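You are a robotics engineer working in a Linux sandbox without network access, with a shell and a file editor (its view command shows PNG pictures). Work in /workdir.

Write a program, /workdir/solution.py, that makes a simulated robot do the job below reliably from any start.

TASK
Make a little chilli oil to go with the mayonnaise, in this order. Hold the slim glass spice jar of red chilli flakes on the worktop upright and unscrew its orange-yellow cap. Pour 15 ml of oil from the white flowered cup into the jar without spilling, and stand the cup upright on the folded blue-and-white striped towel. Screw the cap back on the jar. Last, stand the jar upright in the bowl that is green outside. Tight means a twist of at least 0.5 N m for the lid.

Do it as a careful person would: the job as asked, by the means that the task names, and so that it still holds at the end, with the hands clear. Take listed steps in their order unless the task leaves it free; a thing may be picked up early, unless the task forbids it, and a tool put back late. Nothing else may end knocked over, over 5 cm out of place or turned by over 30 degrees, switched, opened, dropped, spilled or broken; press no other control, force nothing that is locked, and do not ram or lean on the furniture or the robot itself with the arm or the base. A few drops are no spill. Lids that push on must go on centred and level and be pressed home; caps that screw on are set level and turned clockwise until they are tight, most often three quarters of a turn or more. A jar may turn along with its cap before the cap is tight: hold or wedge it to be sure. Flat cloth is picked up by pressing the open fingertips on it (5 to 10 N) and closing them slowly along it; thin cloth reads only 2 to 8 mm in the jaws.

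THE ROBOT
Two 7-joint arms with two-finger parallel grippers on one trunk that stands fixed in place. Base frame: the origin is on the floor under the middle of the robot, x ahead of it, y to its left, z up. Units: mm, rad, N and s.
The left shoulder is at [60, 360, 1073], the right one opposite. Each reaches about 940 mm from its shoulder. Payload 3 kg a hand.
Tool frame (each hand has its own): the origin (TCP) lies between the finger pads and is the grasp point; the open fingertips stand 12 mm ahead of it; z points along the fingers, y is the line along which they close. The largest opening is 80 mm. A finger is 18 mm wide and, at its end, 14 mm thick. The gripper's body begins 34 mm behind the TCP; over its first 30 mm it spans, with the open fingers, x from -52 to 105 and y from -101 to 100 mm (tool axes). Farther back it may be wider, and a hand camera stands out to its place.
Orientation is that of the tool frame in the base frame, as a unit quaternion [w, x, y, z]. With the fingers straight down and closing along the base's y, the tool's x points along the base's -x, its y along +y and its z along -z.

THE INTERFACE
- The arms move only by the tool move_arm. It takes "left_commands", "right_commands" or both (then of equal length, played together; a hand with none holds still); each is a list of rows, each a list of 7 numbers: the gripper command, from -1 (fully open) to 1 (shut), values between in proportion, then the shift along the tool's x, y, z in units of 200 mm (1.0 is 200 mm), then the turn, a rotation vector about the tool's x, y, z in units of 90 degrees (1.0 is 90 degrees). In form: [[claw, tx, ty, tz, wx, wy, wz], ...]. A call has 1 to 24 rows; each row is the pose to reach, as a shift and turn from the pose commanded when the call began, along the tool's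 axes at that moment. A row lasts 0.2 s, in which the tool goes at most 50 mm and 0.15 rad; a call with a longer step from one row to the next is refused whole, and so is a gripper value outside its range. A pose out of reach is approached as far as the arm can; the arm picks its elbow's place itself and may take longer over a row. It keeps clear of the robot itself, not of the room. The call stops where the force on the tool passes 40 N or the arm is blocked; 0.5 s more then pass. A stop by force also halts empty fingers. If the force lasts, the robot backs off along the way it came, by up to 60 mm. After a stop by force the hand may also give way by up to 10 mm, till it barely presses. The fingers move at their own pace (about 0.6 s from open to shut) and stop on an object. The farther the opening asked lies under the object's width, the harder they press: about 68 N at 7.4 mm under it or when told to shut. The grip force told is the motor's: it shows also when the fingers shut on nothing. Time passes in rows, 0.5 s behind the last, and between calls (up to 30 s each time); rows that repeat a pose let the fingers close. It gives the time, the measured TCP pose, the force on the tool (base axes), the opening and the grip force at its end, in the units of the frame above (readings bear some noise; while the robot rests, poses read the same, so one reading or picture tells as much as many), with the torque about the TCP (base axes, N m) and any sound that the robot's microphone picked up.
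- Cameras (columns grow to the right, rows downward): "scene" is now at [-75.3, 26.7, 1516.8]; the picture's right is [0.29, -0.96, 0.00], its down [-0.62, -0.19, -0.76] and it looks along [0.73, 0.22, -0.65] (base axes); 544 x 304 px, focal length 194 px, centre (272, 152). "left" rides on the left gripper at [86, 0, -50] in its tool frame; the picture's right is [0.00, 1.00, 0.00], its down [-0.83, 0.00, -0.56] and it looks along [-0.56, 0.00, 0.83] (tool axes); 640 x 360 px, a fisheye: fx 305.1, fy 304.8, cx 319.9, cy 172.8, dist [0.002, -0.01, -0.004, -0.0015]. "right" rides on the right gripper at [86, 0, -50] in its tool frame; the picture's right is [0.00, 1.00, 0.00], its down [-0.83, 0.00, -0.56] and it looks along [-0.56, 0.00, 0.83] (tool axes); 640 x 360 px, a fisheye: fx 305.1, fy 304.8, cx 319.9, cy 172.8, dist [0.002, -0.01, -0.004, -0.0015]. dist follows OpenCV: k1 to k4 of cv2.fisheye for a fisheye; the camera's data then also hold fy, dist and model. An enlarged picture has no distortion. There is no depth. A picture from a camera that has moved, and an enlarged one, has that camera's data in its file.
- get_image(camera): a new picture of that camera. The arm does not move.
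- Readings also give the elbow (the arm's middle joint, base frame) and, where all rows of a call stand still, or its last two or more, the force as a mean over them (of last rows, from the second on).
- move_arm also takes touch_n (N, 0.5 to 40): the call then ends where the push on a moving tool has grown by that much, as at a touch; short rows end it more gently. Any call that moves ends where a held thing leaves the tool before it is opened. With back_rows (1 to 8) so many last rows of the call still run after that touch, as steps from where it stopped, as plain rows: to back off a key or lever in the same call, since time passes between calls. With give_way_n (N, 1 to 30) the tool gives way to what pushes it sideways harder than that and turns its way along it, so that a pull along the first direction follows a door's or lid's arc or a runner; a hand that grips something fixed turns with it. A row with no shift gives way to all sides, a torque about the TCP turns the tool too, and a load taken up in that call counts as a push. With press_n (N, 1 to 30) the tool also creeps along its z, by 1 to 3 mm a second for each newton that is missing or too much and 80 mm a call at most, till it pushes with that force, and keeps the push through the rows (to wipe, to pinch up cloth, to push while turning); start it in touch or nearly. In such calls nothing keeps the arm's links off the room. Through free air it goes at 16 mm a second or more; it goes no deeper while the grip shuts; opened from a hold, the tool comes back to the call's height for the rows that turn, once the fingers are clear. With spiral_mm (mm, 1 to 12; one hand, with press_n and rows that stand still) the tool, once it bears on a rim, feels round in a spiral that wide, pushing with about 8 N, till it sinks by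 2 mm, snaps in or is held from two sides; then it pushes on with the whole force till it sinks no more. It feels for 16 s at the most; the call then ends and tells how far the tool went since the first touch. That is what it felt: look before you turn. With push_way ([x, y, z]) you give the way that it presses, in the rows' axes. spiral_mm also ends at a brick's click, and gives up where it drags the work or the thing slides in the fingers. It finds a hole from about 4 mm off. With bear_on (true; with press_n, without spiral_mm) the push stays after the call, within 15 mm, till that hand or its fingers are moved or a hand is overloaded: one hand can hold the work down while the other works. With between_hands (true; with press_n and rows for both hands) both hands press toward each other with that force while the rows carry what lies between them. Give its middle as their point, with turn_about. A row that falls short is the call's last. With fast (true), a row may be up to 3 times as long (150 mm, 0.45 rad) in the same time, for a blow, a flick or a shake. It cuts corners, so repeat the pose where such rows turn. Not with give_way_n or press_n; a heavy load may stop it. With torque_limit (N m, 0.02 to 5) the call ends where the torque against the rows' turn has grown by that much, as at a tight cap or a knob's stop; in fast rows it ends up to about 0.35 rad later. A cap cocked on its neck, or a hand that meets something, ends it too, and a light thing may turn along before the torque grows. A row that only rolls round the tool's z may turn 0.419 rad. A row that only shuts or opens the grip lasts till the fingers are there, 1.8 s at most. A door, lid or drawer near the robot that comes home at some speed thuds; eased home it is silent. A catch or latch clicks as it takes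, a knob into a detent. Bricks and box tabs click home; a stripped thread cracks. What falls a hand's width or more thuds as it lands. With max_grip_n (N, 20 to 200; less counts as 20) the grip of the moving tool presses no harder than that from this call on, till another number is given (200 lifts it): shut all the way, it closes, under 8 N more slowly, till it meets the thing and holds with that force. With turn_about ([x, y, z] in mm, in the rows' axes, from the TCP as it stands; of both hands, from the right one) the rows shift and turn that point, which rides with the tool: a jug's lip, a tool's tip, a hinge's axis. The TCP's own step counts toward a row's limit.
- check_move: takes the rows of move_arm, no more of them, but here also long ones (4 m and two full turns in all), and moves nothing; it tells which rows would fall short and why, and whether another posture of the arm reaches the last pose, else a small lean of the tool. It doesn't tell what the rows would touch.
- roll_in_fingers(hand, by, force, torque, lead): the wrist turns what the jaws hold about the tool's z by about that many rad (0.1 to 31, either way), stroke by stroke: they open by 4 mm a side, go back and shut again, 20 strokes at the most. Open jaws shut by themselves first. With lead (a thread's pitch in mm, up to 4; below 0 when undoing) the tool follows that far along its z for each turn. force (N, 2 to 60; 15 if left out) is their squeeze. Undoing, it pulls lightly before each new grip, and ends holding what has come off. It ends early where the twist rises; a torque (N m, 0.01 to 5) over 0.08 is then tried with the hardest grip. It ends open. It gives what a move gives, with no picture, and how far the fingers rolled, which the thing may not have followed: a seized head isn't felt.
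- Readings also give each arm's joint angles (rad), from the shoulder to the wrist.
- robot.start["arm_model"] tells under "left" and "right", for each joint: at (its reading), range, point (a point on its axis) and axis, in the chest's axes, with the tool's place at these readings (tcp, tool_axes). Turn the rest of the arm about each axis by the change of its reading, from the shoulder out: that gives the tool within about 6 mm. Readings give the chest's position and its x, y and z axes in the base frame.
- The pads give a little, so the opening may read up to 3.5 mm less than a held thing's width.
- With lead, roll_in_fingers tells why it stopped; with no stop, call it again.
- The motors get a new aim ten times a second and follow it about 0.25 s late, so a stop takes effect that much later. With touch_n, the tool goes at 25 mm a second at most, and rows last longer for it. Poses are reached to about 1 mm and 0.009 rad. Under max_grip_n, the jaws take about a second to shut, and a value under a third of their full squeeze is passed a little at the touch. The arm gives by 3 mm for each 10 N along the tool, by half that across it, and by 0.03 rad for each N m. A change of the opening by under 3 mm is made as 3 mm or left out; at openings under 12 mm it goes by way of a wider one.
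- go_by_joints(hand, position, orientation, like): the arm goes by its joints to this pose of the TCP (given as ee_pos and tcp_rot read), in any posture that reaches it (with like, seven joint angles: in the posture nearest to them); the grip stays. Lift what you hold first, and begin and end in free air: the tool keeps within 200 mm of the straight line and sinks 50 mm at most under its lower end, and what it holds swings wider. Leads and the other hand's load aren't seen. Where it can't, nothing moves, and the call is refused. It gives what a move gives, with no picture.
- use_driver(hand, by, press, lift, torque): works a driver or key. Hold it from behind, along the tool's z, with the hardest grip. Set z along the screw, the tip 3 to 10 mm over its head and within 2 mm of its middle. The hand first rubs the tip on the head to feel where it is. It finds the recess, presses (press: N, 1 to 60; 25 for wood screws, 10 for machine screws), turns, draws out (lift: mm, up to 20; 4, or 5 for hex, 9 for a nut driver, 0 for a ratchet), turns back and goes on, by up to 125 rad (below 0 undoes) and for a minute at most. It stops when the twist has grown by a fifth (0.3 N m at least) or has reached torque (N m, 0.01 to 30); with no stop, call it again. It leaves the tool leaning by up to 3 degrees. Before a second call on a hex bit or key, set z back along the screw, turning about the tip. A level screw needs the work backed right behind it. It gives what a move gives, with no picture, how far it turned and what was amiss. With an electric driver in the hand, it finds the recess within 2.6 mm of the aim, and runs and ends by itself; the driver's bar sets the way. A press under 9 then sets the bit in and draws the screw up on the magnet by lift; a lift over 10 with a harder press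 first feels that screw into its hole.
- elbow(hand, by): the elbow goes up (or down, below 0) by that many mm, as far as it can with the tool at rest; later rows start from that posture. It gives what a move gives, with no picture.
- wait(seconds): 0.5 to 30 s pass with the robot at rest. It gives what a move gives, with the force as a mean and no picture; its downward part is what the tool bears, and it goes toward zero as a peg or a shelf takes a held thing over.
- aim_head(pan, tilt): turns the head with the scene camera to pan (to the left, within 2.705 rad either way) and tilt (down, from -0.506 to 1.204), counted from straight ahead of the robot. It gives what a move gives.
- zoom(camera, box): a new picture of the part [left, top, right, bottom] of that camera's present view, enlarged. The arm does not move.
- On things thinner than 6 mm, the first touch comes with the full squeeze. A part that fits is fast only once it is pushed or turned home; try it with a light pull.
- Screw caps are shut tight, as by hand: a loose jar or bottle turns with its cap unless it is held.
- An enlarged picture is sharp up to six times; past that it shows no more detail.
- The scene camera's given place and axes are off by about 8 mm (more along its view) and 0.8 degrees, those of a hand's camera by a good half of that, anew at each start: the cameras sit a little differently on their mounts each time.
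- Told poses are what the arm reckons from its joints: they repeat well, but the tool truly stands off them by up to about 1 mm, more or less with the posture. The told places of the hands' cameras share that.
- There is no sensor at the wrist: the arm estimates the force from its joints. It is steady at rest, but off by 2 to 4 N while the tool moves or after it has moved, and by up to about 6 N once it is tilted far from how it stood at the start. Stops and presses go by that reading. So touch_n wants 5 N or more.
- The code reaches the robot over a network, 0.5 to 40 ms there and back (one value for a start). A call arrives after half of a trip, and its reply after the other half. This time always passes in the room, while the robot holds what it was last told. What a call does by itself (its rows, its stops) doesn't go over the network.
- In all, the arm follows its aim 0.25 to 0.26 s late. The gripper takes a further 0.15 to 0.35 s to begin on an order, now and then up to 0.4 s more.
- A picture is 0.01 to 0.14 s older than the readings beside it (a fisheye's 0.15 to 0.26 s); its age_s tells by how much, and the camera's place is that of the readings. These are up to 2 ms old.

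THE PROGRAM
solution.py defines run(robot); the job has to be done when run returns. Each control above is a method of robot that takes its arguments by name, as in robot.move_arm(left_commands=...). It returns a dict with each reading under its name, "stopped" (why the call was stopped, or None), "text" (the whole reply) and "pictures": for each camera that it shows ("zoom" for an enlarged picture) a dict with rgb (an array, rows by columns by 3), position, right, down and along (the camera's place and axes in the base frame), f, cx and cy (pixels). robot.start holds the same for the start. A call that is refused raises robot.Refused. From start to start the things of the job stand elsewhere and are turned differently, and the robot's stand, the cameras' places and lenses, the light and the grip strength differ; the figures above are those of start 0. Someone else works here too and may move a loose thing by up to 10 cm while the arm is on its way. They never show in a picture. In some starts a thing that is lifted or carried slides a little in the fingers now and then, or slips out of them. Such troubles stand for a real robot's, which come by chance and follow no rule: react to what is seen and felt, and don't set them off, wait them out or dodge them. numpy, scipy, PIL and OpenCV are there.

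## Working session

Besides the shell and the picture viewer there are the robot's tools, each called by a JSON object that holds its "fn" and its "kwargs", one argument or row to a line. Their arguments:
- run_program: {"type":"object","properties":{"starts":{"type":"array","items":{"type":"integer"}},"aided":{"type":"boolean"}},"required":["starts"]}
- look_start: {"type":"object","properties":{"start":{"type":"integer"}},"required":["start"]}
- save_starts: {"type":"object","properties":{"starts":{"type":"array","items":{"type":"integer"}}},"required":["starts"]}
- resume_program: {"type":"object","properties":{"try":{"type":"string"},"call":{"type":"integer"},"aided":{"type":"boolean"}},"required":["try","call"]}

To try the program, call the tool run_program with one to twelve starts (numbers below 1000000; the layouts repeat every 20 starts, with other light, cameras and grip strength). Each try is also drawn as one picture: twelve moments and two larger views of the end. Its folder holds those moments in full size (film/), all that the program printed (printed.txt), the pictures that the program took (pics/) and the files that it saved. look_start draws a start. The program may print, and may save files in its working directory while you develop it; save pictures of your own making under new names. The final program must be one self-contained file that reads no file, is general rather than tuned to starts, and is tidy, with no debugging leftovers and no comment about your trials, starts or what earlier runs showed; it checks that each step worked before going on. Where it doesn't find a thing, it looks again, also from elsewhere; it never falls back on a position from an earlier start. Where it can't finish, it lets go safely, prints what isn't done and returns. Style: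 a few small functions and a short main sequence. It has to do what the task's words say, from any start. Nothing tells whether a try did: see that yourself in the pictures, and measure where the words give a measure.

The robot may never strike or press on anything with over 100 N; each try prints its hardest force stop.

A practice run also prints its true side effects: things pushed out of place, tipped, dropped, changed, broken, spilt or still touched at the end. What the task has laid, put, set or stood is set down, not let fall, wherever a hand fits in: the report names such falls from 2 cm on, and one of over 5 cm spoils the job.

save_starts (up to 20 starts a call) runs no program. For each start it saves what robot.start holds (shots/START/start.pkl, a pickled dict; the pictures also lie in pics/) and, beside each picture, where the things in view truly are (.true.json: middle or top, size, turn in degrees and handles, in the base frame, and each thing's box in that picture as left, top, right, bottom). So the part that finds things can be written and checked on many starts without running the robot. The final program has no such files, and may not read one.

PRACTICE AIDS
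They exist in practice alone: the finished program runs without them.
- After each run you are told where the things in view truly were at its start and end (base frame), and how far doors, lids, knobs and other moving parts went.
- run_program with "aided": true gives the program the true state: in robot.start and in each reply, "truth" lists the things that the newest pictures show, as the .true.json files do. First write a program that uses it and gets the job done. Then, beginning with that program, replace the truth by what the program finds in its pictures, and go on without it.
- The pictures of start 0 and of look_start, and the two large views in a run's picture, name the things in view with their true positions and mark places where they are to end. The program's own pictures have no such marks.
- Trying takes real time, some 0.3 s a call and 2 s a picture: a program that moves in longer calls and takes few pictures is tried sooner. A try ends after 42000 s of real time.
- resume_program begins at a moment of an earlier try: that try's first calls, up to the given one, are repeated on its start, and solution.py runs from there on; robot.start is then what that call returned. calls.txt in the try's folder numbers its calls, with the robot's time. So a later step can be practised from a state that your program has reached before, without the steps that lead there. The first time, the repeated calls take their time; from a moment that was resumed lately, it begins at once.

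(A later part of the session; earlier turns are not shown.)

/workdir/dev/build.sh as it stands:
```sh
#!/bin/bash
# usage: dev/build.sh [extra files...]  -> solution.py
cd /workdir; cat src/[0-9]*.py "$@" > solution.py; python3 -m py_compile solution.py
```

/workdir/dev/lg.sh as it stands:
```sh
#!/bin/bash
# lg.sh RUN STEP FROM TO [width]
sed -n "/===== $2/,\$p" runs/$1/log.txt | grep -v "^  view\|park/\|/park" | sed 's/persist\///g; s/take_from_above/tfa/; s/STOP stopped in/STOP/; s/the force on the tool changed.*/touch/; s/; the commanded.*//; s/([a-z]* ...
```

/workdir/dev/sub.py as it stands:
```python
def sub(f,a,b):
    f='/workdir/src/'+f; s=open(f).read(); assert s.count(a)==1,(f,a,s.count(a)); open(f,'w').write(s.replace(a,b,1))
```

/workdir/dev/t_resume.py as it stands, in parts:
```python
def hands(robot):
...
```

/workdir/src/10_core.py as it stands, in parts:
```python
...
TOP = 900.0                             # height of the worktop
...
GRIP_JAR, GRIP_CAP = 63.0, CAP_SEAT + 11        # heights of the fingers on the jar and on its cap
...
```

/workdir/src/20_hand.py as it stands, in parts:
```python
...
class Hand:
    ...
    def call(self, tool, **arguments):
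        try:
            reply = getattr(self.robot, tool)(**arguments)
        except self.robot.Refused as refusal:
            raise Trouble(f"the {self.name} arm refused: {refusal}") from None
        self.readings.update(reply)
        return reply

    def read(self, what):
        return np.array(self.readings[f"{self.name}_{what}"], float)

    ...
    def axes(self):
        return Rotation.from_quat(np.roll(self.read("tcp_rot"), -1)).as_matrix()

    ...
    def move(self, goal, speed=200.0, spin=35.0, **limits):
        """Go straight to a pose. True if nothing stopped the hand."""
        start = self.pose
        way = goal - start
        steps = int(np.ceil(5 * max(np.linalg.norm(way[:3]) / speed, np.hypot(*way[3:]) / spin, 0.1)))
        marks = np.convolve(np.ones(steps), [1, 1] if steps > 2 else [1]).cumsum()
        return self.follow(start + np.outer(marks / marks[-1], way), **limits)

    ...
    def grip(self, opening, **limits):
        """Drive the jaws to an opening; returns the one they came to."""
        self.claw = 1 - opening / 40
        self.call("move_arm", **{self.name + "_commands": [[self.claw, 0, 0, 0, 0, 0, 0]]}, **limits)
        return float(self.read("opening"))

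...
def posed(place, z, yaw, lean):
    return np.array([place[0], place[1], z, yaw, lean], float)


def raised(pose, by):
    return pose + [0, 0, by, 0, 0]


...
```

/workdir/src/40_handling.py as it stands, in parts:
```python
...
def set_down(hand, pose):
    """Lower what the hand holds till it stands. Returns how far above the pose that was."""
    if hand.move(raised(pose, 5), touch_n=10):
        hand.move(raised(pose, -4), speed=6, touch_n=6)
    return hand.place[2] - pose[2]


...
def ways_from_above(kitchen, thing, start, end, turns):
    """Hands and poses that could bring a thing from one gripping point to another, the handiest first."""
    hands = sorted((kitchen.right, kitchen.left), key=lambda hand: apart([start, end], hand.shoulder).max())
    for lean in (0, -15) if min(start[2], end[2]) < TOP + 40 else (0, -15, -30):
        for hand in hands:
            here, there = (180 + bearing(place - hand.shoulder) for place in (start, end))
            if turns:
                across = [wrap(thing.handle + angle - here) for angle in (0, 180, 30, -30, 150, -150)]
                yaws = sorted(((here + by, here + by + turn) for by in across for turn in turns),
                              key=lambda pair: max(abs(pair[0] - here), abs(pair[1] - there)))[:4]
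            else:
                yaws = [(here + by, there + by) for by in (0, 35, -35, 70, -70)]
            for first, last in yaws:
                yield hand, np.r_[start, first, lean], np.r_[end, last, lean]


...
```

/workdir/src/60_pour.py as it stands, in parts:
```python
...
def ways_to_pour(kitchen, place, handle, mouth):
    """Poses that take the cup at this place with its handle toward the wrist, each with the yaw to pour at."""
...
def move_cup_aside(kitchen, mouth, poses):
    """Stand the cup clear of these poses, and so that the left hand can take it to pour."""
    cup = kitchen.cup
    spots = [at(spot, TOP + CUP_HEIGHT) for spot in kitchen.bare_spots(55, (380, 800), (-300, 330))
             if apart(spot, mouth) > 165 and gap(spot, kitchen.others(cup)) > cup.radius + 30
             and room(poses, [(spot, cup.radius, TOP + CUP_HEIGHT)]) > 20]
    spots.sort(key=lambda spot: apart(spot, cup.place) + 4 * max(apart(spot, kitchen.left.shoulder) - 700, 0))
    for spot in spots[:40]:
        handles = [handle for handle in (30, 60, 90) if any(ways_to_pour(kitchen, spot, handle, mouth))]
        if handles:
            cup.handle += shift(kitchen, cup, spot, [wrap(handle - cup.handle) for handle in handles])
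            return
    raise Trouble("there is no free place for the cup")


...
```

```bash
cd /workdir; cat dev/t_resume.py; grep -n " 5[12][0-9]\.\| 53[0-9]\.\| 54[0-4]\." runs/041_start184/calls.txt | cut -c1-110 | head -40; head -3 runs/041_start184/calls.txt | cut -c1-200; sed -n '/===== stand_jar_in_bowl/,$p' runs/035_start175/log.txt | grep -v "^  spot" | sed -n 20,40p | cut -c1-200
```

```text
def hands(robot):
    rd=dict(robot.start); rd['pictures']={n:robot.get_image(camera=n)['pictures'][n] for n in ('left','right')}
    class Rb:
        start=rd
        def __getattr__(s,n): return getattr(robot,n)
    k=Kitchen(Rb())
    for h in (k.left,k.right):
        o=h.read('opening'); h.claw=1.0 if h.read('grip_force')>10 else 1-o/40
        if o<79: h.brightest=0.0; h.lens=np.zeros(3)
    return k
318:318 511.8 s move_arm
319:319 512.9 s move_arm
320:320 512.9 s get_image
321:321 514.1 s move_arm
322:322 515.2 s move_arm
323:323 516.6 s move_arm
324:324 518.9 s move_arm
325:325 520.5 s move_arm
326:326 522.3 s move_arm
327:327 526.0 s move_arm
328:328 528.3 s move_arm
329:329 531.6 s move_arm
330:330 531.6 s get_image
331:331 533.1 s move_arm
332:332 535.3 s move_arm
333:333 537.0 s move_arm
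334:334 539.4 s move_arm
335:335 540.5 s move_arm
336:336 542.3 s move_arm
337:337 543.4 s move_arm
338:338 543.4 s get_image
339:339 544.7 s move_arm
1 2.2 s move_arm
2 2.2 s get_image
3 4.4 s move_arm
550.8 r persist/stand_jar_in_bowl/let_go/grip/_sounds [ 410.6 -346.2 1002.9  183.2    0.2] op 52.6 F [-1.6 -1.3  0.2] Mz -0.1 q [-120   52  123  156  -45   68   35]   
552.7 r stand_jar_in_bowl/let_go/_sounds [ 410.8 -346.3 1062.4  183.2   -0.3] op 52.6 F [ 0.1 -0.1 -2.6] Mz -0.08 q [-120   56  130  151  -41   77   34]   
553.9 r persist/stand_jar_in_bowl/let_go/grip/_sounds [ 410.8 -346.3 1062.8  183.2   -0.3] op 79.6 F [ 0.1  0.  -2.6] Mz -0.05 q [-120   56  130  151  -41   77   34]   
  view 41 {'cap': array([ 412., -367., 1063.]), 'cap_rot': (-80.0, 1), 'jar': array([ 412., -366., 1018.]), 'jar_rot': (142.0, 1), 'cup': array([526.2, 313.3, 959. ])}
555.2 r shows_near/travel/_sounds [ 411.  -346.9 1089.8  183.2   -0.3] op 79.6 F [ 0.6 -0.8 -1.8] Mz -0.08 q [-120   57  133  148  -39   81   34]   
556.6 r shows_near/travel/_sounds [ 435.3 -345.5 1130.   182.2   -0. ] op 79.6 F [ 0.9 -0.7 -1.1] Mz -0.13 q [-117   52  133  139  -35   84   33]   
  view 42 {'cap': array([ 436., -366., 1130.]), 'cap_rot': (-81.0, 1), 'jar': array([ 436., -365., 1085.]), 'jar_rot': (141.0, 1), 'cup': array([526.2, 313.3, 959. ])}
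558.5 r park/travel/_sounds [ 420.2 -400.1 1219.8  180.1    0.1] op 79.6 F [ 0.6  0.4 -1.9] Mz -0.05 q [-120   55  139  128  -33   98   28]   
559.6 l park/travel/_sounds [ 419.8  399.7 1220.4  180.1   -0. ] op 80.0 F [ 0.5  1.4 -1.1] Mz -0.18 q [-118   56  139  128  -34   99   30]   
562.5 r survey/travel/_sounds [ 541.2 -190.1 1221.3  179.6   30.3] op 79.6 F [ 1.1 -1.4 -0.4] Mz -0.3 q [-111  -26  109   77   26  124    2]   
  view 43 {'cap': array([ 541., -211., 1221.]), 'cap_rot': (-85.0, 30), 'jar': array([ 518., -209., 1182.]), 'jar_rot': (134.0, 30), 'cup': array([526.2, 313.3, 959. ])}
564.9 l survey/travel/_sounds [ 539.7  259.8 1219.2  179.9   29.8] op 80.0 F [-0.2  1.3  0.2] Mz 0.17 q [-52  22  76  83  -9 118  26]   
  view 44 {'cap': array([ 541., -210., 1221.]), 'cap_rot': (-85.0, 30), 'jar': array([ 519., -209., 1182.]), 'jar_rot': (134.0, 30), 'cup': array([526.2, 313.3, 959. ])}
566.9 r survey/travel/_sounds [ 609.2 -120.2 1220.   180.     7.8] op 79.6 F [-0.4 -0.9 -1.4] Mz -0.13 q [-104  -29  106   76   29  102    6]   
  view 45 {'cap': array([ 609., -140., 1220.]), 'cap_rot': (-84.0, 8), 'jar': array([ 603., -140., 1175.]), 'jar_rot': (139.0, 8), 'cup': array([526.2, 313.3, 959. ])}
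568.9 l survey/travel/_sounds [ 639.8  210.  1220.2  179.9    4.4] op 80.0 F [-0.2  1.7 -0.7] Mz 0.1 q [-43  25  73  81 -22  95  29]   
  view 46 {'cap': array([ 609., -140., 1220.]), 'cap_rot': (-84.0, 8), 'jar': array([ 603., -140., 1175.]), 'jar_rot': (139.0, 8), 'cup': array([526.2, 313.3, 959. ])}
572.0 r park/travel/_sounds [ 420.2 -400.7 1221.3  180.2   -0. ] op 79.6 F [ 1.6 -0.2 -0.8] Mz -0.08 q [-52 -43  31 129  21  90 -28]   
  SOUND heard: thud
579.9 l park/travel/_sounds [ 420.2  399.6 1219.1  180.     0.1] op 80.0 F [ 0.4  1.3 -0.9] Mz 0.23 q [-53 -44  32 129  21  90 -29]   
591.2 r survey/travel/_sounds [ 560.1 -329.4 1220.5  180.    20. ] op 79.6 F [ 0.1 -0.6 -0.1] Mz -0.16 q [-68  37  98  88 -27 114  30]   
```

```bash
cd /workdir
cat > dev/t_cling.py <<'E'

def run(robot):
    np.set_printoptions(precision=1,suppress=True)
    k=hands(robot); h=k.right
    def show(tag):
        r=h.call('get_image',camera='right'); T={t['name']:t for t in r['truth']}
        j=T['chilli flakes jar']; print(tag,np.round(h.pose,1).tolist(),h.read('opening'),j['centre'],j.get('tilt'),j['yaw'],h.read('wrist_force'))
    show('start')
    p=h.pose; p[2]=TOP+GRIP_CAP
    set_down(h,p); show('down')
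    h.grip(60); show('open')
E
bash dev/build.sh dev/t_resume.py dev/t_cling.py
```

```text
(no output)
```

{"fn": "resume_program", "kwargs": {
  "try": "041_start184",
  "call": 326,
  "aided": true
}}

```text
start 184: the program ran to its end; ended at 528 s after 8 calls; force stops 0; side effects: chilli flakes jar/cap is still touched; picture: runs/042_start184/film.png
truly, at the start (base frame, mm): chilli flakes jar middle [883.0, 171.0, 950.0], turned 91.0 degrees; flowered cup middle [725.0, 52.0, 943.0], turned 62.0 degrees; folded tea towel middle [797.0, 431.0, 908.0], turned -45.0 degrees; dip bowl top [703.0, -300.0, 908.0], turned 97.0 degrees; green bowl middle [703.0, -300.0, 934.0], turned 97.0 degrees; lid middle [883.0, 171.0, 994.0], turned 91.0 degrees
truly, at the end (base frame, mm): chilli flakes jar middle [608.0, -53.0, 950.0], turned 74.0 degrees; flowered cup middle [776.0, 425.0, 959.0], turned 101.0 degrees; folded tea towel middle [797.0, 431.0, 908.0], turned -45.0 degrees; dip bowl top [703.0, -300.0, 908.0], turned 97.0 degrees; lid middle [608.0, -54.0, 995.0], turned -161.0 degrees; green bowl middle [703.0, -300.0, 934.0], turned 97.0 degrees; top drawer middle [779.0, -285.0, 780.0], slid to 0.0 (shut 0.0, open 475.0)
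truly, parts that move: kettle switch turns from 0 (shut) to 14 (open) degrees: 0 at the start, 0 to 0 on the way, 0 at the end; socket switch turns from -9 (shut) to 9 (open) degrees: 9 at the start, 9 to 9 on the way, 9 at the end; kettle lid turns from 0 (shut) to 82 (open) degrees: -0 at the start, -0 to -0 on the way, -0 at the end; top drawer slides from 0 (shut) to 475 (open) mm: 0 at the start, 0 to 0 on the way, 0 at the end; second drawer slides from 0 (shut) to 475 (open) mm: 0 at the start, 0 to 0 on the way, 0 at the end; kitchen scale tare button slides from 0 (shut) to 2 (open) mm: -0 at the start, -0 to -0 on the way, -0 at the end
start [604.2, -44.2, 1020.8, 210.1, 0.1] 38.9 [603.0, -45.0, 975.0] 1 74.0 [ 0.  -0.6 -0.3]
down [604.7, -44.6, 996.0, 210.1, -0.1] 38.6 [604.0, -45.0, 950.0] 0 74.0 [ 0.1 -2.2  1.5]
open [604.5, -44.6, 995.7, 210.1, -0.0] 59.8 [608.0, -53.0, 950.0] 2 74.0 [-0.3 -1.9  0.8]
```

{"fn": "resume_program", "kwargs": {
  "try": "041_start184",
  "call": 327,
  "aided": true
}}

```text
start 184: the program ran to its end; ended at 531 s after 8 calls; force stops 0; side effects: chilli flakes jar/cap is still touched; picture: runs/043_start184/film.png
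truly, at the start (base frame, mm): chilli flakes jar middle [883.0, 171.0, 950.0], turned 91.0 degrees; flowered cup middle [725.0, 52.0, 943.0], turned 62.0 degrees; folded tea towel middle [797.0, 431.0, 908.0], turned -45.0 degrees; dip bowl top [703.0, -300.0, 908.0], turned 97.0 degrees; green bowl middle [703.0, -300.0, 934.0], turned 97.0 degrees; lid middle [883.0, 171.0, 994.0], turned 91.0 degrees
truly, at the end (base frame, mm): chilli flakes jar middle [656.0, -195.0, 950.0], turned 49.0 degrees; flowered cup middle [776.0, 425.0, 959.0], turned 101.0 degrees; folded tea towel middle [797.0, 431.0, 908.0], turned -45.0 degrees; lid middle [656.0, -196.0, 995.0], turned 174.0 degrees; green bowl middle [703.0, -300.0, 934.0], turned 97.0 degrees; top drawer middle [779.0, -285.0, 780.0], slid to 0.0 (shut 0.0, open 475.0); blending beaker middle [943.0, -373.0, 977.0], turned -90.0 degrees; blender shaft middle [970.0, -363.0, 1000.0], turned -70.0 degrees; second drawer middle [779.0, -285.0, 636.0], slid to 0.0 (shut 0.0, open 475.0); stick blender middle [1019.0, -346.0, 1171.0], turned -70.0 degrees
truly, parts that move: top drawer slides from 0 (shut) to 475 (open) mm: 0 at the start, 0 to 0 on the way, 0 at the end; second drawer slides from 0 (shut) to 475 (open) mm: 0 at the start, 0 to 0 on the way, 0 at the end; kitchen scale tare button slides from 0 (shut) to 2 (open) mm: -0 at the start, -0 to -0 on the way, -0 at the end
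start [656.6, -185.1, 1021.6, 185.2, -0.0] 38.6 [655.0, -186.0, 976.0] 0 49.0 [-0.8 -0.4 -0.3]
down [656.3, -184.9, 996.0, 185.2, -0.1] 38.6 [655.0, -186.0, 950.0] 0 49.0 [-0.3 -1.6  1.6]
open [656.3, -184.8, 995.6, 185.0, 0.1] 59.8 [656.0, -195.0, 950.0] 1 49.0 [-0.8 -1.6  0.7]
```

```bash
cd /workdir; cat > dev/t_cling.py <<'E'

def run(robot):
    np.set_printoptions(precision=1,suppress=True)
    k=hands(robot); h=k.right
    def show(tag):
        r=h.call('get_image',camera='right'); T={t['name']:t for t in r['truth']}
        j=T['chilli flakes jar']; print(tag,np.round(h.pose,1).tolist(),h.read('opening'),j['centre'],j.get('tilt'),j['yaw'],T['lid']['yaw'],h.read('wrist_force'))
    show('start')
    h.grip(60); show('open')
    p=h.pose
    for n,dz in((200,0),(200,0),(25,0),(25,0),(200,3),(200,-3)):
        h.move(raised(p,dz)); q=h.pose
        h.grip(0,max_grip_n=n); h.move(raised(q,25),speed=60); set_down(h,q); h.grip(60); show('open %d %d'%(n,dz))
E
bash dev/build.sh dev/t_resume.py dev/t_cling.py
```

```text
(no output)
```

{"fn": "resume_program", "kwargs": {
  "try": "041_start184",
  "call": 325,
  "aided": true
}}

```text
start 184: the program ran to its end; ended at 579 s after 47 calls; force stops 0; side effects: none; picture: runs/044_start184/film.png
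truly, at the start (base frame, mm): chilli flakes jar middle [883.0, 171.0, 950.0], turned 91.0 degrees; flowered cup middle [725.0, 52.0, 943.0], turned 62.0 degrees; folded tea towel middle [797.0, 431.0, 908.0], turned -45.0 degrees; dip bowl top [703.0, -300.0, 908.0], turned 97.0 degrees; green bowl middle [703.0, -300.0, 934.0], turned 97.0 degrees; lid middle [883.0, 171.0, 994.0], turned 91.0 degrees
truly, at the end (base frame, mm): chilli flakes jar middle [605.0, -48.0, 950.0], turned 75.0 degrees; flowered cup middle [776.0, 425.0, 959.0], turned 101.0 degrees; folded tea towel middle [797.0, 431.0, 908.0], turned -45.0 degrees; dip bowl top [703.0, -300.0, 908.0], turned 97.0 degrees; lid middle [605.0, -48.0, 995.0], turned -159.0 degrees; green bowl middle [703.0, -300.0, 934.0], turned 97.0 degrees; top drawer middle [779.0, -285.0, 780.0], slid to 0.0 (shut 0.0, open 475.0)
truly, parts that move: kettle switch turns from 0 (shut) to 14 (open) degrees: 0 at the start, 0 to 0 on the way, 0 at the end; socket switch turns from -9 (shut) to 9 (open) degrees: 9 at the start, 9 to 9 on the way, 9 at the end; kettle lid turns from 0 (shut) to 82 (open) degrees: -0 at the start, -0 to -0 on the way, -0 at the end; top drawer slides from 0 (shut) to 475 (open) mm: 0 at the start, 0 to 0 on the way, 0 at the end; second drawer slides from 0 (shut) to 475 (open) mm: 0 at the start, 0 to 0 on the way, 0 at the end; kitchen scale tare button slides from 0 (shut) to 2 (open) mm: -0 at the start, -0 to -0 on the way, -0 at the end
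start [604.6, -44.5, 995.9, 210.4, 0.2] 38.9 [603.0, -46.0, 950.0] 0 74.0 -160.0 [ 0.4 -0.6  2.1]
open [604.5, -44.5, 995.7, 210.4, 0.2] 59.8 [608.0, -53.0, 950.0] 2 74.0 -160.0 [ 0.1 -0.4  1.6]
open 200 0 [604.9, -44.7, 996.2, 210.4, 0.2] 60.2 [607.0, -52.0, 950.0] 0 74.0 -160.0 [-0.4 -1.2  0.5]
open 200 0 [605.0, -44.7, 996.1, 210.4, 0.1] 60.0 [605.0, -48.0, 950.0] 0 75.0 -159.0 [-0.2 -0.7  2.8]
open 25 0 [604.4, -44.8, 996.1, 210.4, -0.2] 60.0 [605.0, -48.0, 950.0] 0 75.0 -159.0 [-0.6 -0.6  0.9]
open 25 0 [604.2, -43.7, 995.6, 210.4, 0.4] 60.0 [606.0, -48.0, 950.0] 0 75.0 -159.0 [-1.1 -1.3  2. ]
open 200 3 [604.3, -44.7, 998.9, 210.4, 0.2] 60.5 [605.0, -48.0, 950.0] 0 75.0 -159.0 [0.1 0.8 1. ]
open 200 -3 [604.4, -45.1, 992.8, 210.4, 0.3] 60.0 [605.0, -48.0, 950.0] 0 75.0 -159.0 [ 0.6 -0.7  2.8]
```

```bash
cd /workdir; cat > dev/t_cling.py <<'E'

def run(robot):
    k=hands(robot); h=k.right
    def truth():
        r=h.call('get_image',camera='right'); T={t['name']:t for t in r['truth']}
        return np.array(T['chilli flakes jar']['centre']),T['lid']['yaw']
    p=h.pose; out=[]
    rng=np.random.default_rng(0)
    for i in range(40):
        if i:
            h.move(p+[*rng.uniform(-1.5,1.5,2),rng.uniform(-.5,.5),rng.uniform(-2,2),0])
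        h.grip(0); h.grip(53)
        c,y=truth(); off=(c-h.place)@h.axes[:,1]
        out.append('%.0f'%off)
    print(' '.join(out))
E
bash dev/build.sh dev/t_resume.py dev/t_cling.py
```

```text
(no output)
```

{"fn": "resume_program", "kwargs": {
  "try": "041_start184",
  "call": 324,
  "aided": true
}}

```text
start 184: the program ran to its end; ended at 670 s after 161 calls; force stops 0; side effects: chilli flakes jar/cap is still touched; picture: runs/045_start184/film.png
truly, at the start (base frame, mm): chilli flakes jar middle [883.0, 171.0, 950.0], turned 91.0 degrees; flowered cup middle [725.0, 52.0, 943.0], turned 62.0 degrees; folded tea towel middle [797.0, 431.0, 908.0], turned -45.0 degrees; dip bowl top [703.0, -300.0, 908.0], turned 97.0 degrees; green bowl middle [703.0, -300.0, 934.0], turned 97.0 degrees; lid middle [883.0, 171.0, 994.0], turned 91.0 degrees
truly, at the end (base frame, mm): chilli flakes jar middle [598.0, -41.0, 951.0], turned 76.0 degrees; flowered cup middle [776.0, 425.0, 959.0], turned 101.0 degrees; folded tea towel middle [797.0, 431.0, 908.0], turned -45.0 degrees; dip bowl top [703.0, -300.0, 908.0], turned 97.0 degrees; lid middle [597.0, -39.0, 995.0], turned -158.0 degrees; green bowl middle [703.0, -300.0, 934.0], turned 97.0 degrees; top drawer middle [779.0, -285.0, 780.0], slid to 0.0 (shut 0.0, open 475.0)
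truly, parts that move: kettle switch turns from 0 (shut) to 14 (open) degrees: 0 at the start, 0 to 0 on the way, 0 at the end; socket switch turns from -9 (shut) to 9 (open) degrees: 9 at the start, 9 to 9 on the way, 9 at the end; kettle lid turns from 0 (shut) to 82 (open) degrees: -0 at the start, -0 to -0 on the way, -0 at the end; top drawer slides from 0 (shut) to 475 (open) mm: 0 at the start, 0 to 0 on the way, 0 at the end; second drawer slides from 0 (shut) to 475 (open) mm: 0 at the start, 0 to 0 on the way, 0 at the end; kitchen scale tare button slides from 0 (shut) to 2 (open) mm: -0 at the start, -0 to -0 on the way, -0 at the end
-1 1 0 -1 2 0 -1 0 -1 -2 -1 0 -1 5 5 5 5 6 5 5 6 6 6 6 5 5 6 5 5 5 5 6 5 5 5 5 5 6 5 5
```

```bash
cd /workdir
cat > dev/t_cling.py <<'E'

def run(robot):
    k=hands(robot); h=k.right
    def truth():
        r=h.call('get_image',camera='right'); T={t['name']:t for t in r['truth']}
        return np.array(T['chilli flakes jar']['centre']),T['lid']['yaw']
    p=h.pose; out=[]
    rng=np.random.default_rng(0)
    for i in range(120):
        if i:
            h.move(p+[*rng.uniform(-1.5,1.5,2),rng.uniform(-.5,.5),rng.uniform(-2,2),0])
        h.grip(0,max_grip_n=30); h.grip(53)
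        c,y=truth(); off=(c-h.place)@h.axes[:,1]
        out.append('%.0f'%off)
        if len(out)>3 and all(abs(float(o))>3.5 for o in out[-3:]): break
    print(len(out),' '.join(out))
E
bash dev/build.sh dev/t_resume.py dev/t_cling.py
```

```text
(no output)
```

{"fn": "resume_program", "kwargs": {
  "try": "041_start184",
  "call": 324,
  "aided": true
}}

```text
start 184: the program ran to its end; ended at 554 s after 37 calls; force stops 0; side effects: none; picture: runs/046_start184/film.png
truly, at the start (base frame, mm): chilli flakes jar middle [883.0, 171.0, 950.0], turned 91.0 degrees; flowered cup middle [725.0, 52.0, 943.0], turned 62.0 degrees; folded tea towel middle [797.0, 431.0, 908.0], turned -45.0 degrees; dip bowl top [703.0, -300.0, 908.0], turned 97.0 degrees; green bowl middle [703.0, -300.0, 934.0], turned 97.0 degrees; lid middle [883.0, 171.0, 994.0], turned 91.0 degrees
truly, at the end (base frame, mm): chilli flakes jar middle [601.0, -40.0, 950.0], turned 75.0 degrees; flowered cup middle [776.0, 425.0, 959.0], turned 101.0 degrees; folded tea towel middle [797.0, 431.0, 908.0], turned -45.0 degrees; dip bowl top [703.0, -300.0, 908.0], turned 97.0 degrees; lid middle [601.0, -40.0, 995.0], turned -159.0 degrees; green bowl middle [703.0, -300.0, 934.0], turned 97.0 degrees; top drawer middle [779.0, -285.0, 780.0], slid to 0.0 (shut 0.0, open 475.0)
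truly, parts that move: top drawer slides from 0 (shut) to 475 (open) mm: 0 at the start, 0 to 0 on the way, 0 at the end; kitchen scale tare button slides from 0 (shut) to 2 (open) mm: -0 at the start, -0 to -0 on the way, -0 at the end
9 -1 1 0 -0 1 0 6 6 6
```

```bash
cd /workdir; cat > dev/t_cling.py <<'E'

def run(robot):
    k=hands(robot); h=k.right
    def truth():
        r=h.call('get_image',camera='right'); T={t['name']:t for t in r['truth']}
        return np.array(T['chilli flakes jar']['centre']),T['lid']['yaw']
    p0=h.pose
    rng=np.random.default_rng(0)
    for lean,dyaw,n in((-15,0,50),(0,7,30),(0,0,40)):
        p=p0+[0,0,0,dyaw,lean]; out=[]
        for i in range(n):
            h.move(p+[*rng.uniform(-1,1,2),rng.uniform(-.5,.5),rng.uniform(-2,2),0])
            h.grip(0); h.grip(53)
            c,y=truth(); off=(c-h.place)@h.axes[:,1]
            out.append('%.0f'%off)
            if len(out)>3 and all(abs(float(o))>3.5 for o in out[-3:]): break
        print(lean,dyaw,y,len(out),' '.join(out))
E
bash dev/build.sh dev/t_resume.py dev/t_cling.py
```

```text
(no output)
```

{"fn": "resume_program", "kwargs": {
  "try": "041_start184",
  "call": 324,
  "aided": true
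}}

```text
start 184: the program ran to its end; ended at 760 s after 254 calls; force stops 0; side effects: chilli flakes jar/cap is still touched; picture: runs/047_start184/film.png
truly, at the start (base frame, mm): chilli flakes jar middle [883.0, 171.0, 950.0], turned 91.0 degrees; flowered cup middle [725.0, 52.0, 943.0], turned 62.0 degrees; folded tea towel middle [797.0, 431.0, 908.0], turned -45.0 degrees; dip bowl top [703.0, -300.0, 908.0], turned 97.0 degrees; green bowl middle [703.0, -300.0, 934.0], turned 97.0 degrees; lid middle [883.0, 171.0, 994.0], turned 91.0 degrees
truly, at the end (base frame, mm): chilli flakes jar middle [593.0, -38.0, 951.0], turned 80.0 degrees; flowered cup middle [776.0, 425.0, 959.0], turned 101.0 degrees; folded tea towel middle [797.0, 431.0, 908.0], turned -45.0 degrees; dip bowl top [703.0, -300.0, 908.0], turned 97.0 degrees; lid middle [594.0, -42.0, 995.0], turned -154.0 degrees; green bowl middle [703.0, -300.0, 934.0], turned 97.0 degrees; top drawer middle [779.0, -285.0, 780.0], slid to 0.0 (shut 0.0, open 475.0)
truly, parts that move: top drawer slides from 0 (shut) to 475 (open) mm: 0 at the start, 0 to 0 on the way, 0 at the end; kitchen scale tare button slides from 0 (shut) to 2 (open) mm: -0 at the start, -0 to -0 on the way, -0 at the end
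-15 0 -158.0 50 1 0 0 2 1 1 0 -1 -0 -0 -1 -1 -1 0 -0 -1 -1 -0 -1 -1 -1 -0 -1 -2 -2 -0 0 -0 1 3 -0 1 -1 1 1 1 0 1 1 2 2 2 1 2 0 1 1 0 1 -2
0 7 -159.0 5 0 0 4 4 5
0 0 -154.0 8 6 5 4 3 2 7 9 11
```

```bash
cd /workdir; cat > dev/t_cling.py <<'E'

def run(robot):
    k=hands(robot); h=k.right
    def truth():
        r=h.call('get_image',camera='right'); T={t['name']:t for t in r['truth']}
        return np.array(T['lid']['centre']),T['chilli flakes jar'].get('tilt')
    p0=h.pose
    rng=np.random.default_rng(1)
    for lean,dyaw,n in((-15,0,25),(0,7,25),(0,0,25)):
        out=[]
        for i in range(n):
            c,_=truth()
            p=posed(c+[1.2,0.8,0],p0[2],p0[3]+dyaw,lean)
            q=p+[*rng.uniform(-1,1,2),rng.uniform(-.5,.5),rng.uniform(-2,2),0]
            h.move(q); h.grip(0); h.move(raised(q,10)); set_down(h,q); c0,_=truth(); h.grip(53)
            c,t=truth(); off=(c-c0)@h.axes[:,1]
            out.append('%.0f%s'%(off,'/%d'%t if t else ''))
        print(lean,dyaw,len(out),' '.join(out))
E
bash dev/build.sh dev/t_resume.py dev/t_cling.py
```

```text
(no output)
```

{"fn": "resume_program", "kwargs": {
  "try": "041_start184",
  "call": 324,
  "aided": true
}}

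```text
start 184: the program ran to its end; ended at 1166 s after 677 calls; force stops 0; side effects: chilli flakes jar/cap is still touched; picture: runs/048_start184/film.png
truly, at the start (base frame, mm): chilli flakes jar middle [883.0, 171.0, 950.0], turned 91.0 degrees; flowered cup middle [725.0, 52.0, 943.0], turned 62.0 degrees; folded tea towel middle [797.0, 431.0, 908.0], turned -45.0 degrees; dip bowl top [703.0, -300.0, 908.0], turned 97.0 degrees; green bowl middle [703.0, -300.0, 934.0], turned 97.0 degrees; lid middle [883.0, 171.0, 994.0], turned 91.0 degrees
truly, at the end (base frame, mm): chilli flakes jar middle [728.0, -217.0, 951.0], turned 69.0 degrees; flowered cup middle [776.0, 425.0, 959.0], turned 101.0 degrees; folded tea towel middle [797.0, 431.0, 908.0], turned -45.0 degrees; dip bowl top [703.0, -311.0, 908.0], turned 93.0 degrees; lid middle [729.0, -219.0, 995.0], turned -166.0 degrees; green bowl middle [703.0, -311.0, 934.0], turned 93.0 degrees; top drawer middle [779.0, -285.0, 780.0], slid to 0.0 (shut 0.0, open 475.0); blending beaker middle [943.0, -373.0, 977.0], turned -90.0 degrees; blender shaft middle [970.0, -363.0, 1000.0], turned -70.0 degrees; stick blender middle [1019.0, -346.0, 1171.0], turned -70.0 degrees; second drawer middle [779.0, -285.0, 636.0], slid to 0.0 (shut 0.0, open 475.0); blender cord middle [1109.0, -269.0, 957.0]; kitchen scale tare button middle [984.0, 105.0, 919.0], slid to -0.0 (shut 0.0, open 2.0); blender plug middle [1120.0, -40.0, 952.0], turned -90.0 degrees
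truly, parts that move: top drawer slides from 0 (shut) to 475 (open) mm: 0 at the start, 0 to 0 on the way, 0 at the end; kitchen scale tare button slides from 0 (shut) to 2 (open) mm: -0 at the start, -0 to -0 on the way, -0 at the end; second drawer slides from 0 (shut) to 475 (open) mm: 0 at the start, 0 to 0 on the way, 0 at the end
-15 0 25 1 0 0 1 1 0 -0 -1 0 -0 0 -0 0 -1 0 0 0 1 2 0 0 0 -0 1 -1
0 7 25 0 0 1 0 -0 0 0 0 -1 1 0 0 0 -1 0 -1 1 0 -6/2 -6/2 -6/2 -7/2 -6/2 -7/2 -7/2
0 0 25 -6/3 -7/3 -6/3 -7/2 -7/3 -8/3 -7/3 -7/2 -7/2 -8/2 -7/3 -7/3 -7/3 -7/3 -7/3 -7/3 -7/2 -7/3 -7/2 -7/3 -7/3 -7/3 -7/3 -7/3 -7/3
```

```bash
cd /workdir
cat > dev/t_cling.py <<'E'

def run(robot):
    k=hands(robot); h=k.right
    def truth():
        r=h.call('get_image',camera='right'); T={t['name']:t for t in r['truth']}
        return np.array(T['lid']['centre']),T['chilli flakes jar'].get('tilt')
    p0=h.pose
    rng=np.random.default_rng(2)
    c,_=truth()
    for lean,dz,zs,n in((-15,0,2,200),(0,2.5,.5,50),(0,-2.5,.5,50),(0,0,.5,50)):
        out=[]; bad=0
        for i in range(n):
            p=posed(c+[1.2,0.8,0],p0[2]+dz,p0[3],lean)
            q=p+[*rng.uniform(-1,1,2),rng.uniform(-zs,zs),rng.uniform(-12,12),0]
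            h.move(q); h.grip(0); h.grip(53)
            c,t=truth(); off=(c+[1.2,0.8,0]-h.place)@h.axes[:,1]
            out.append(round(off)); bad=bad+1 if abs(off)>4 else 0
            if bad==3: break
        print(lean,dz,len(out),{int(v):out.count(v) for v in sorted(set(out))},out[-5:])
        if bad==3: return
E
bash dev/build.sh dev/t_resume.py dev/t_cling.py
```

```text
(no output)
```

{"fn": "resume_program", "kwargs": {
  "try": "041_start184",
  "call": 324,
  "aided": true
}}

```text
start 184: the program ran to its end; ended at 1740 s after 1223 calls; force stops 0; side effects: chilli flakes jar/cap is still touched; picture: runs/049_start184/film.png
truly, at the start (base frame, mm): chilli flakes jar middle [883.0, 171.0, 950.0], turned 91.0 degrees; flowered cup middle [725.0, 52.0, 943.0], turned 62.0 degrees; folded tea towel middle [797.0, 431.0, 908.0], turned -45.0 degrees; dip bowl top [703.0, -300.0, 908.0], turned 97.0 degrees; green bowl middle [703.0, -300.0, 934.0], turned 97.0 degrees; lid middle [883.0, 171.0, 994.0], turned 91.0 degrees
truly, at the end (base frame, mm): chilli flakes jar middle [602.0, -70.0, 951.0], turned 65.0 degrees; flowered cup middle [776.0, 425.0, 959.0], turned 101.0 degrees; folded tea towel middle [797.0, 431.0, 908.0], turned -45.0 degrees; dip bowl top [703.0, -300.0, 908.0], turned 97.0 degrees; lid middle [603.0, -71.0, 996.0], turned -169.0 degrees; green bowl middle [703.0, -300.0, 934.0], turned 97.0 degrees; top drawer middle [779.0, -285.0, 780.0], slid to 0.0 (shut 0.0, open 475.0)
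truly, parts that move: top drawer slides from 0 (shut) to 475 (open) mm: 0 at the start, 0 to 0 on the way, 0 at the end; kitchen scale tare button slides from 0 (shut) to 2 (open) mm: -0 at the start, -0 to -0 on the way, -0 at the end
-15 0 200 {-2: 3, -1: 39, 0: 118, 1: 36, 2: 4} [0, 1, 0, 0, 0]
0 2.5 50 {-2: 1, -1: 8, 0: 25, 1: 16} [1, 0, -1, -1, 1]
0 -2.5 50 {-1: 13, 0: 26, 1: 9, 2: 2} [-1, 0, 1, 0, 2]
0 0 5 {-7: 3, 0: 2} [0, 0, -7, -7, -7]
```

```bash
cd /workdir
sed -i 's/for lean,dz,zs,n in.*/for lean,dz,zs,n in((0,3.5,1.5,220),(0,1.5,.3,50),(0,1,.3,50)):/' dev/t_cling.py; bash dev/build.sh dev/t_resume.py dev/t_cling.py
```

```text
(no output)
```

{"fn": "resume_program", "kwargs": {
  "try": "041_start184",
  "call": 324,
  "aided": true
}}

```text
start 184: the program ran to its end; ended at 1787 s after 1283 calls; force stops 0; side effects: none; picture: runs/050_start184/film.png
truly, at the start (base frame, mm): chilli flakes jar middle [883.0, 171.0, 950.0], turned 91.0 degrees; flowered cup middle [725.0, 52.0, 943.0], turned 62.0 degrees; folded tea towel middle [797.0, 431.0, 908.0], turned -45.0 degrees; dip bowl top [703.0, -300.0, 908.0], turned 97.0 degrees; green bowl middle [703.0, -300.0, 934.0], turned 97.0 degrees; lid middle [883.0, 171.0, 994.0], turned 91.0 degrees
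truly, at the end (base frame, mm): chilli flakes jar middle [605.0, -59.0, 950.0], turned 71.0 degrees; flowered cup middle [776.0, 425.0, 959.0], turned 101.0 degrees; folded tea towel middle [797.0, 431.0, 908.0], turned -45.0 degrees; dip bowl top [703.0, -300.0, 908.0], turned 97.0 degrees; lid middle [605.0, -59.0, 995.0], turned -163.0 degrees; green bowl middle [703.0, -300.0, 934.0], turned 97.0 degrees; top drawer middle [779.0, -285.0, 780.0], slid to 0.0 (shut 0.0, open 475.0)
truly, parts that move: top drawer slides from 0 (shut) to 475 (open) mm: 0 at the start, 0 to 0 on the way, 0 at the end; kitchen scale tare button slides from 0 (shut) to 2 (open) mm: -0 at the start, -0 to -0 on the way, -0 at the end
0 3.5 220 {-7: 1, -6: 1, -5: 1, -3: 3, -2: 4, -1: 43, 0: 107, 1: 51, 2: 6, 6: 2, 7: 1} [-3, 0, 0, 0, 1]
0 1.5 50 {-1: 13, 0: 27, 1: 10} [0, -1, -1, 0, -1]
0 1 50 {-2: 2, -1: 12, 0: 27, 1: 9} [-1, 0, 0, -2, 1]
```

```bash
cd /workdir
sed -i 's/for lean,dz,zs,n in.*/for lean,dz,zs,n in((-7,0,1,120),(-7,3.5,2,200)):/' dev/t_cling.py; bash dev/build.sh dev/t_resume.py dev/t_cling.py
```

```text
(no output)
```

{"fn": "resume_program", "kwargs": {
  "try": "041_start184",
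  "call": 324,
  "aided": true
}}

```text
start 184: the program ran to its end; ended at 1798 s after 1283 calls; force stops 0; side effects: none; picture: runs/051_start184/film.png
truly, at the start (base frame, mm): chilli flakes jar middle [883.0, 171.0, 950.0], turned 91.0 degrees; flowered cup middle [725.0, 52.0, 943.0], turned 62.0 degrees; folded tea towel middle [797.0, 431.0, 908.0], turned -45.0 degrees; dip bowl top [703.0, -300.0, 908.0], turned 97.0 degrees; green bowl middle [703.0, -300.0, 934.0], turned 97.0 degrees; lid middle [883.0, 171.0, 994.0], turned 91.0 degrees
truly, at the end (base frame, mm): chilli flakes jar middle [612.0, -60.0, 950.0], turned 76.0 degrees; flowered cup middle [776.0, 425.0, 959.0], turned 101.0 degrees; folded tea towel middle [797.0, 431.0, 908.0], turned -45.0 degrees; dip bowl top [703.0, -300.0, 908.0], turned 97.0 degrees; lid middle [612.0, -60.0, 995.0], turned -158.0 degrees; green bowl middle [703.0, -300.0, 934.0], turned 97.0 degrees; top drawer middle [779.0, -285.0, 780.0], slid to 0.0 (shut 0.0, open 475.0); kitchen scale tare button middle [984.0, 105.0, 919.0], slid to -0.0 (shut 0.0, open 2.0)
truly, parts that move: top drawer slides from 0 (shut) to 475 (open) mm: 0 at the start, 0 to 0 on the way, 0 at the end; kitchen scale tare button slides from 0 (shut) to 2 (open) mm: -0 at the start, -0 to -0 on the way, -0 at the end; second drawer slides from 0 (shut) to 475 (open) mm: 0 at the start, 0 to 0 on the way, 0 at the end
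-7 0 120 {-2: 5, -1: 28, 0: 62, 1: 23, 2: 2} [-2, 0, -1, 0, -1]
-7 3.5 200 {-6: 2, -5: 1, -4: 2, -3: 3, -2: 2, -1: 43, 0: 94, 1: 42, 2: 7, 3: 1, 4: 1, 6: 1, 7: 1} [-1, 1, 0, 0, 1]
```

```bash
cd /workdir
python3 - <<'E'
exec(open('dev/sub.py').read())
sub('40_handling.py','''    """Hands and poses that could bring a thing from one gripping point to another, the handiest first."""
''','''    """Hands and poses that could bring a thing from one gripping point to another, the handiest first.

    The fingers always slant a little: set quite square, a pad can snag on the cap.
    """
''')
sub('40_handling.py','for lean in (0, -15) if min(start[2], end[2]) < TOP + 40 else (0, -15, -30):','for lean in (-7, -15, 7) if min(start[2], end[2]) < TOP + 40 else (-7, -15, 7, -30):')
E
cat runs/041_start198/printed.txt; dev/lg.sh 041_start198 pour_oil 1 400 120 | grep -n "spot\|set_down\|grip\|gauge" | head -60
```

```text
open_jar: the jar slipped or met something
pour_oil: the left hand cannot take the cup
pour_oil: the left hand cannot take the cup
t 741 depths [23.11, 23.1, 18.69]
All done.
4: spot cup 1 [757.9 296.6 985. ] 26.0 err -0.9 -0.7
5:292.2 l tfa/take/grip/_leant/_sounds [758.4 296.5 1030.8 176.3 0.1] op 79.9 F [-0.3 -0.3 -0.8] Mz 0.09 q [6 29 -1 83 1 6
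9:298.5 l tfa/take/grip/_leant/_sounds [758.1 296.7 970.6 175.8 0.2] op 75.1 F [-0.1 -0.1 -0.1] Mz 0.09 q [6 32 -1 87 1 61
14:305.7 l set_down/_leant/_sounds [760.7 299.7 976.3 179.8 -0.5] op 75.1 F [-0.7 -0.9 -2.6] Mz 0.15 q [6 32 -1 87 1 61 4] 
15:308.1 l set_down/_leant/_sounds [759.7 299.9 970.8 180.3 0.1] op 75.1 F [0.2 -0.8 -2.2] Mz 0.14 q [6 33 -2 87 1 61 5] {'
16:309.0 l shift/let_go/grip/_leant/_sounds [759.7 299.9 970.9 180.3 0.1] op 79.9 F [0.1 -0.6 -0.3] Mz 0.15 q [6 33 -2 87 1
18:311.4 l shift/let_go/grip/_leant/_sounds [760.3 299.9 1030.4 180.3 0.1] op 79.9 F [-0.1 -0.6 -1.1] Mz -0.29 q [6 30 -2 8
19: spot cup 1 [759.3 299.5 985. ] 26.0 err -0.4 -0.2
30: spot jar 4 NOT loose 
31: spot jar 4 [599.8 -57.2 1000. ] open err 0.2 1.8
32: spot cap 4 [599.1 -200.1 909. ] err 1.9 -0.1
33: spot towel 4 [641.7 172.7 917. ] err 3.3 2.7
34: spot cup 4 [761.5 300.7 985. ] 30.0 err -2.5 1.0
35: spot bowl 4 [691.7 -491.4 968. ] err 7.3 2.5
38: spot cup 1 [759.3 299.5 985. ] 24.0 err -0.4 -0.1
39:342.2 l tfa/take/grip/_leant/_sounds [761.2 301.7 1030.8 174.2 0.2] op 79.9 F [0. -1.1 -0.3] Mz -0.06 q [6 30 -1 82 1 68
43:348.9 l tfa/take/grip/_leant/_sounds [759.3 300.1 971.2 173.7 0. ] op 74.5 F [-0.9 -1.1 0.4] Mz 0.1 q [6 32 -1 87 0 60 -
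48:356.3 l set_down/_leant/_sounds [759.8 300.3 975.7 179.9 -0.1] op 74.5 F [-0.4 -0.4 -3.7] Mz 0.18 q [6 32 -2 87 1 61 4] 
49:358.6 l set_down/_leant/_sounds [760.3 299.8 971.6 179.9 0.2] op 74.5 F [0.5 -0.4 -2.6] Mz 0.08 q [6 33 -2 87 1 61 4] {'
50:359.7 l shift/let_go/grip/_leant/_sounds [760.4 299.8 971.7 179.9 0.2] op 79.9 F [0.5 -0.1 -0.9] Mz 0.06 q [6 33 -2 87 1
52:362.4 l shift/let_go/grip/_leant/_sounds [759.9 299.8 1030.8 179.9 0.2] op 79.9 F [0.5 -1.1 -0.8] Mz -0.26 q [6 30 -2 82
53: spot cup 1 [759.8 299. 985. ] 24.0 err 0.2 -0.0
64: spot jar 4 NOT loose 
65: spot jar 4 [600.4 -58. 1000. ] open err -0.4 1.0
66: spot cap 4 [599.3 -200.4 909. ] err 1.7 -0.4
67: spot towel 4 [641. 163. 917.] err 4.1 -7.0
68: spot cup 4 [760.9 299.1 985. ] 30.0 err -0.9 0.1
69: spot bowl 4 [691.5 -491.6 968. ] err 7.5 2.5
72: spot cup 1 [760.4 299. 985. ] 20.0 err -0.4 0.0
73:393.8 l tfa/take/grip/_leant/_sounds [760.9 299.3 1031.7 169.9 0.2] op 79.9 F [-1.2 -0.8 -0.5] Mz -0.04 q [6 30 -2 82 1 
77:400.2 l tfa/take/grip/_leant/_sounds [760.5 298.7 971.2 170.2 0. ] op 74.5 F [-0.9 -0.4 -1.1] Mz -0.01 q [6 33 -1 87 1 6
82:409.1 l set_down/_leant/_sounds [760. 299.5 976.5 210.1 -0.1] op 74.5 F [-0.8 -0.3 -2.7] Mz 0.16 q [11 32 -7 87 4 61 33]
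83:411.6 l set_down/_leant/_sounds [760. 299.5 971.4 209.5 0.1] op 74.5 F [-0.9 -0.6 -3.9] Mz 0.13 q [11 33 -7 87 4 61 32] 
84:412.7 l shift/let_go/grip/_leant/_sounds [760.1 299.5 971.5 209.5 -0. ] op 79.9 F [-1. -0.6 -1.3] Mz 0.14 q [11 33 -7 87
86:415.1 l shift/let_go/grip/_leant/_sounds [760.1 299.3 1031. 209.5 0.1] op 79.9 F [-0.4 -0.2 -0.9] Mz -0.13 q [11 30 -7 8
87: spot cup 1 [759.7 298.7 985. ] 20.0 err -0.3 -0.2
92: spot cup 1 [759.8 299. 985. ] 60.0 err -0.4 -0.5
93:426.5 l take_cup/take/grip/_leant/_sounds [767.5 339.1 1016.2 260.1 44.1] op 79.9 F [-1.4 -1.8 -0.1] Mz 0.03 q [-4 42 -8
97:432.7 l take_cup/take/grip/_leant/_sounds [760.2 298.7 972.9 260. 44. ] op 73.6 F [-1.8 -1.5 -0.4] Mz 0.2 q [1 41 -9 76 
98:437.2 l __init__/_myg/gauge/_leant/_sounds [760.2 298.7 972.9 260. 44. ] op 73.6 F [-1.9 -1.4 -0.4] Mz 0.21 q [1 41 -9 7
99: gauge depth 23.11 upright 44.73 [8.8 -0.2 -9.1]
105:452.6 l pour_oil/_myg/gauge/_leant/_sounds [665.6 35.3 999.5 234.9 44.1] op 73.6 F [-1.5 -2.2 -1.9] Mz 0.12 q [17 37 1 7
106: gauge depth 23.10 upright 44.09 [9.1 -0.1 -8.8]
108: spot jar 1 [599.9 -59.3 1000. ] open err 0.3 -0.1
125:503.8 l pour_oil/_myg/gauge/_leant/_sounds [645.4 6.3 998.8 235. 44.2] op 73.6 F [-0.1 -2.3 -1.3] Mz -0.02 q [20 35 1 83
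126: gauge depth 18.69 upright 43.94 [9.3 -0.1 -9. ]
132:513.2 l set_down/_leant/_sounds [640.3 163.1 995.4 235.1 44. ] op 73.6 F [-0.4 -2.9 -1.6] Mz 0.11 q [10 28 -3 94 39 85 4
133:515.6 l set_down/_leant/_sounds [640.5 162.5 989.6 234.7 44. ] op 73.6 F [-0.4 -2.1 -1.5] Mz 0.08 q [10 28 -3 94 39 84 4
134:516.5 l stand_cup_on_towel/let_go/grip/_leant/_sounds [640.5 162.5 989.8 234.6 44. ] op 79.9 F [-0.2 -2.1 1. ] Mz 0.07 q
136:518.9 l stand_cup_on_towel/let_go/grip/_leant/_sounds [665.3 197.5 1032.2 234.7 44. ] op 79.9 F [-0.9 -1.9 -0.6] Mz 0.02
137: spot cup 1 [640.9 162.1 1002. ] 34.843169721696455 err -0.7 -0.7
143: spot cap 1 [601.4 -199.9 909. ] err -0.4 -0.0
144:529.4 r tfa/take/grip/_leant/_sounds [598.5 -201.1 975. 196.4 0.2] op 52.6 F [-0.8 -0.2 -0.6] Mz 0.41 q [10 9 7 122 -1 4
148:536.0 r tfa/take/grip/_leant/_sounds [601.3 -200.1 914.9 196.4 -0. ] op 37.6 F [-1.4 -1. -0.1] Mz 0.2 q [10 15 7 124 -3 
151: spot jar 1 [599.9 -58.6 1000. ] open err -0.1 0.4
154:548.0 r set_down/_leant/_sounds [600.1 -58.6 1009.2 209.2 -0.3] op 37.6 F [0. -0.4 0.4] Mz 0.33 q [17 16 13 108 -4 57 3]
155:550.3 r set_down/_leant/_sounds [599.8 -58.3 1003.1 209.2 0.1] op 37.6 F [0.1 0.2 2. ] Mz 0.16 q [17 16 13 108 -4 56 3] 
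156:551.8 r put_cap_on/let_go/grip/_leant/_sounds [599.8 -58.3 1003. 209.2 0.1] op 51.7 F [0.1 0.2 1.8] Mz 0.14 q [17 16 13 
158:554.7 r put_cap_on/let_go/grip/_leant/_sounds [600.2 -57.6 1063. 209.2 0.3] op 79.7 F [-0.7 -0.3 -1.8] Mz -0.05 q [17 13
159: spot jar 1 [598.8 -58.3 998. ] loose err 0.3 -0.1
```

```bash
cd /workdir; python3 - <<'E'
exec(open('dev/sub.py').read())
sub('60_pour.py','''        handles = [handle for handle in (30, 60, 90) if any(ways_to_pour(kitchen, spot, handle, mouth))]
''','''        handles = [handle for handle in (30, 60, 90)
                   if all(any(ways_to_pour(kitchen, spot, handle + off, mouth)) for off in (-8, 8))]
''')
E
bash dev/build.sh dev/hooks.py
```

```text
(no output)
```

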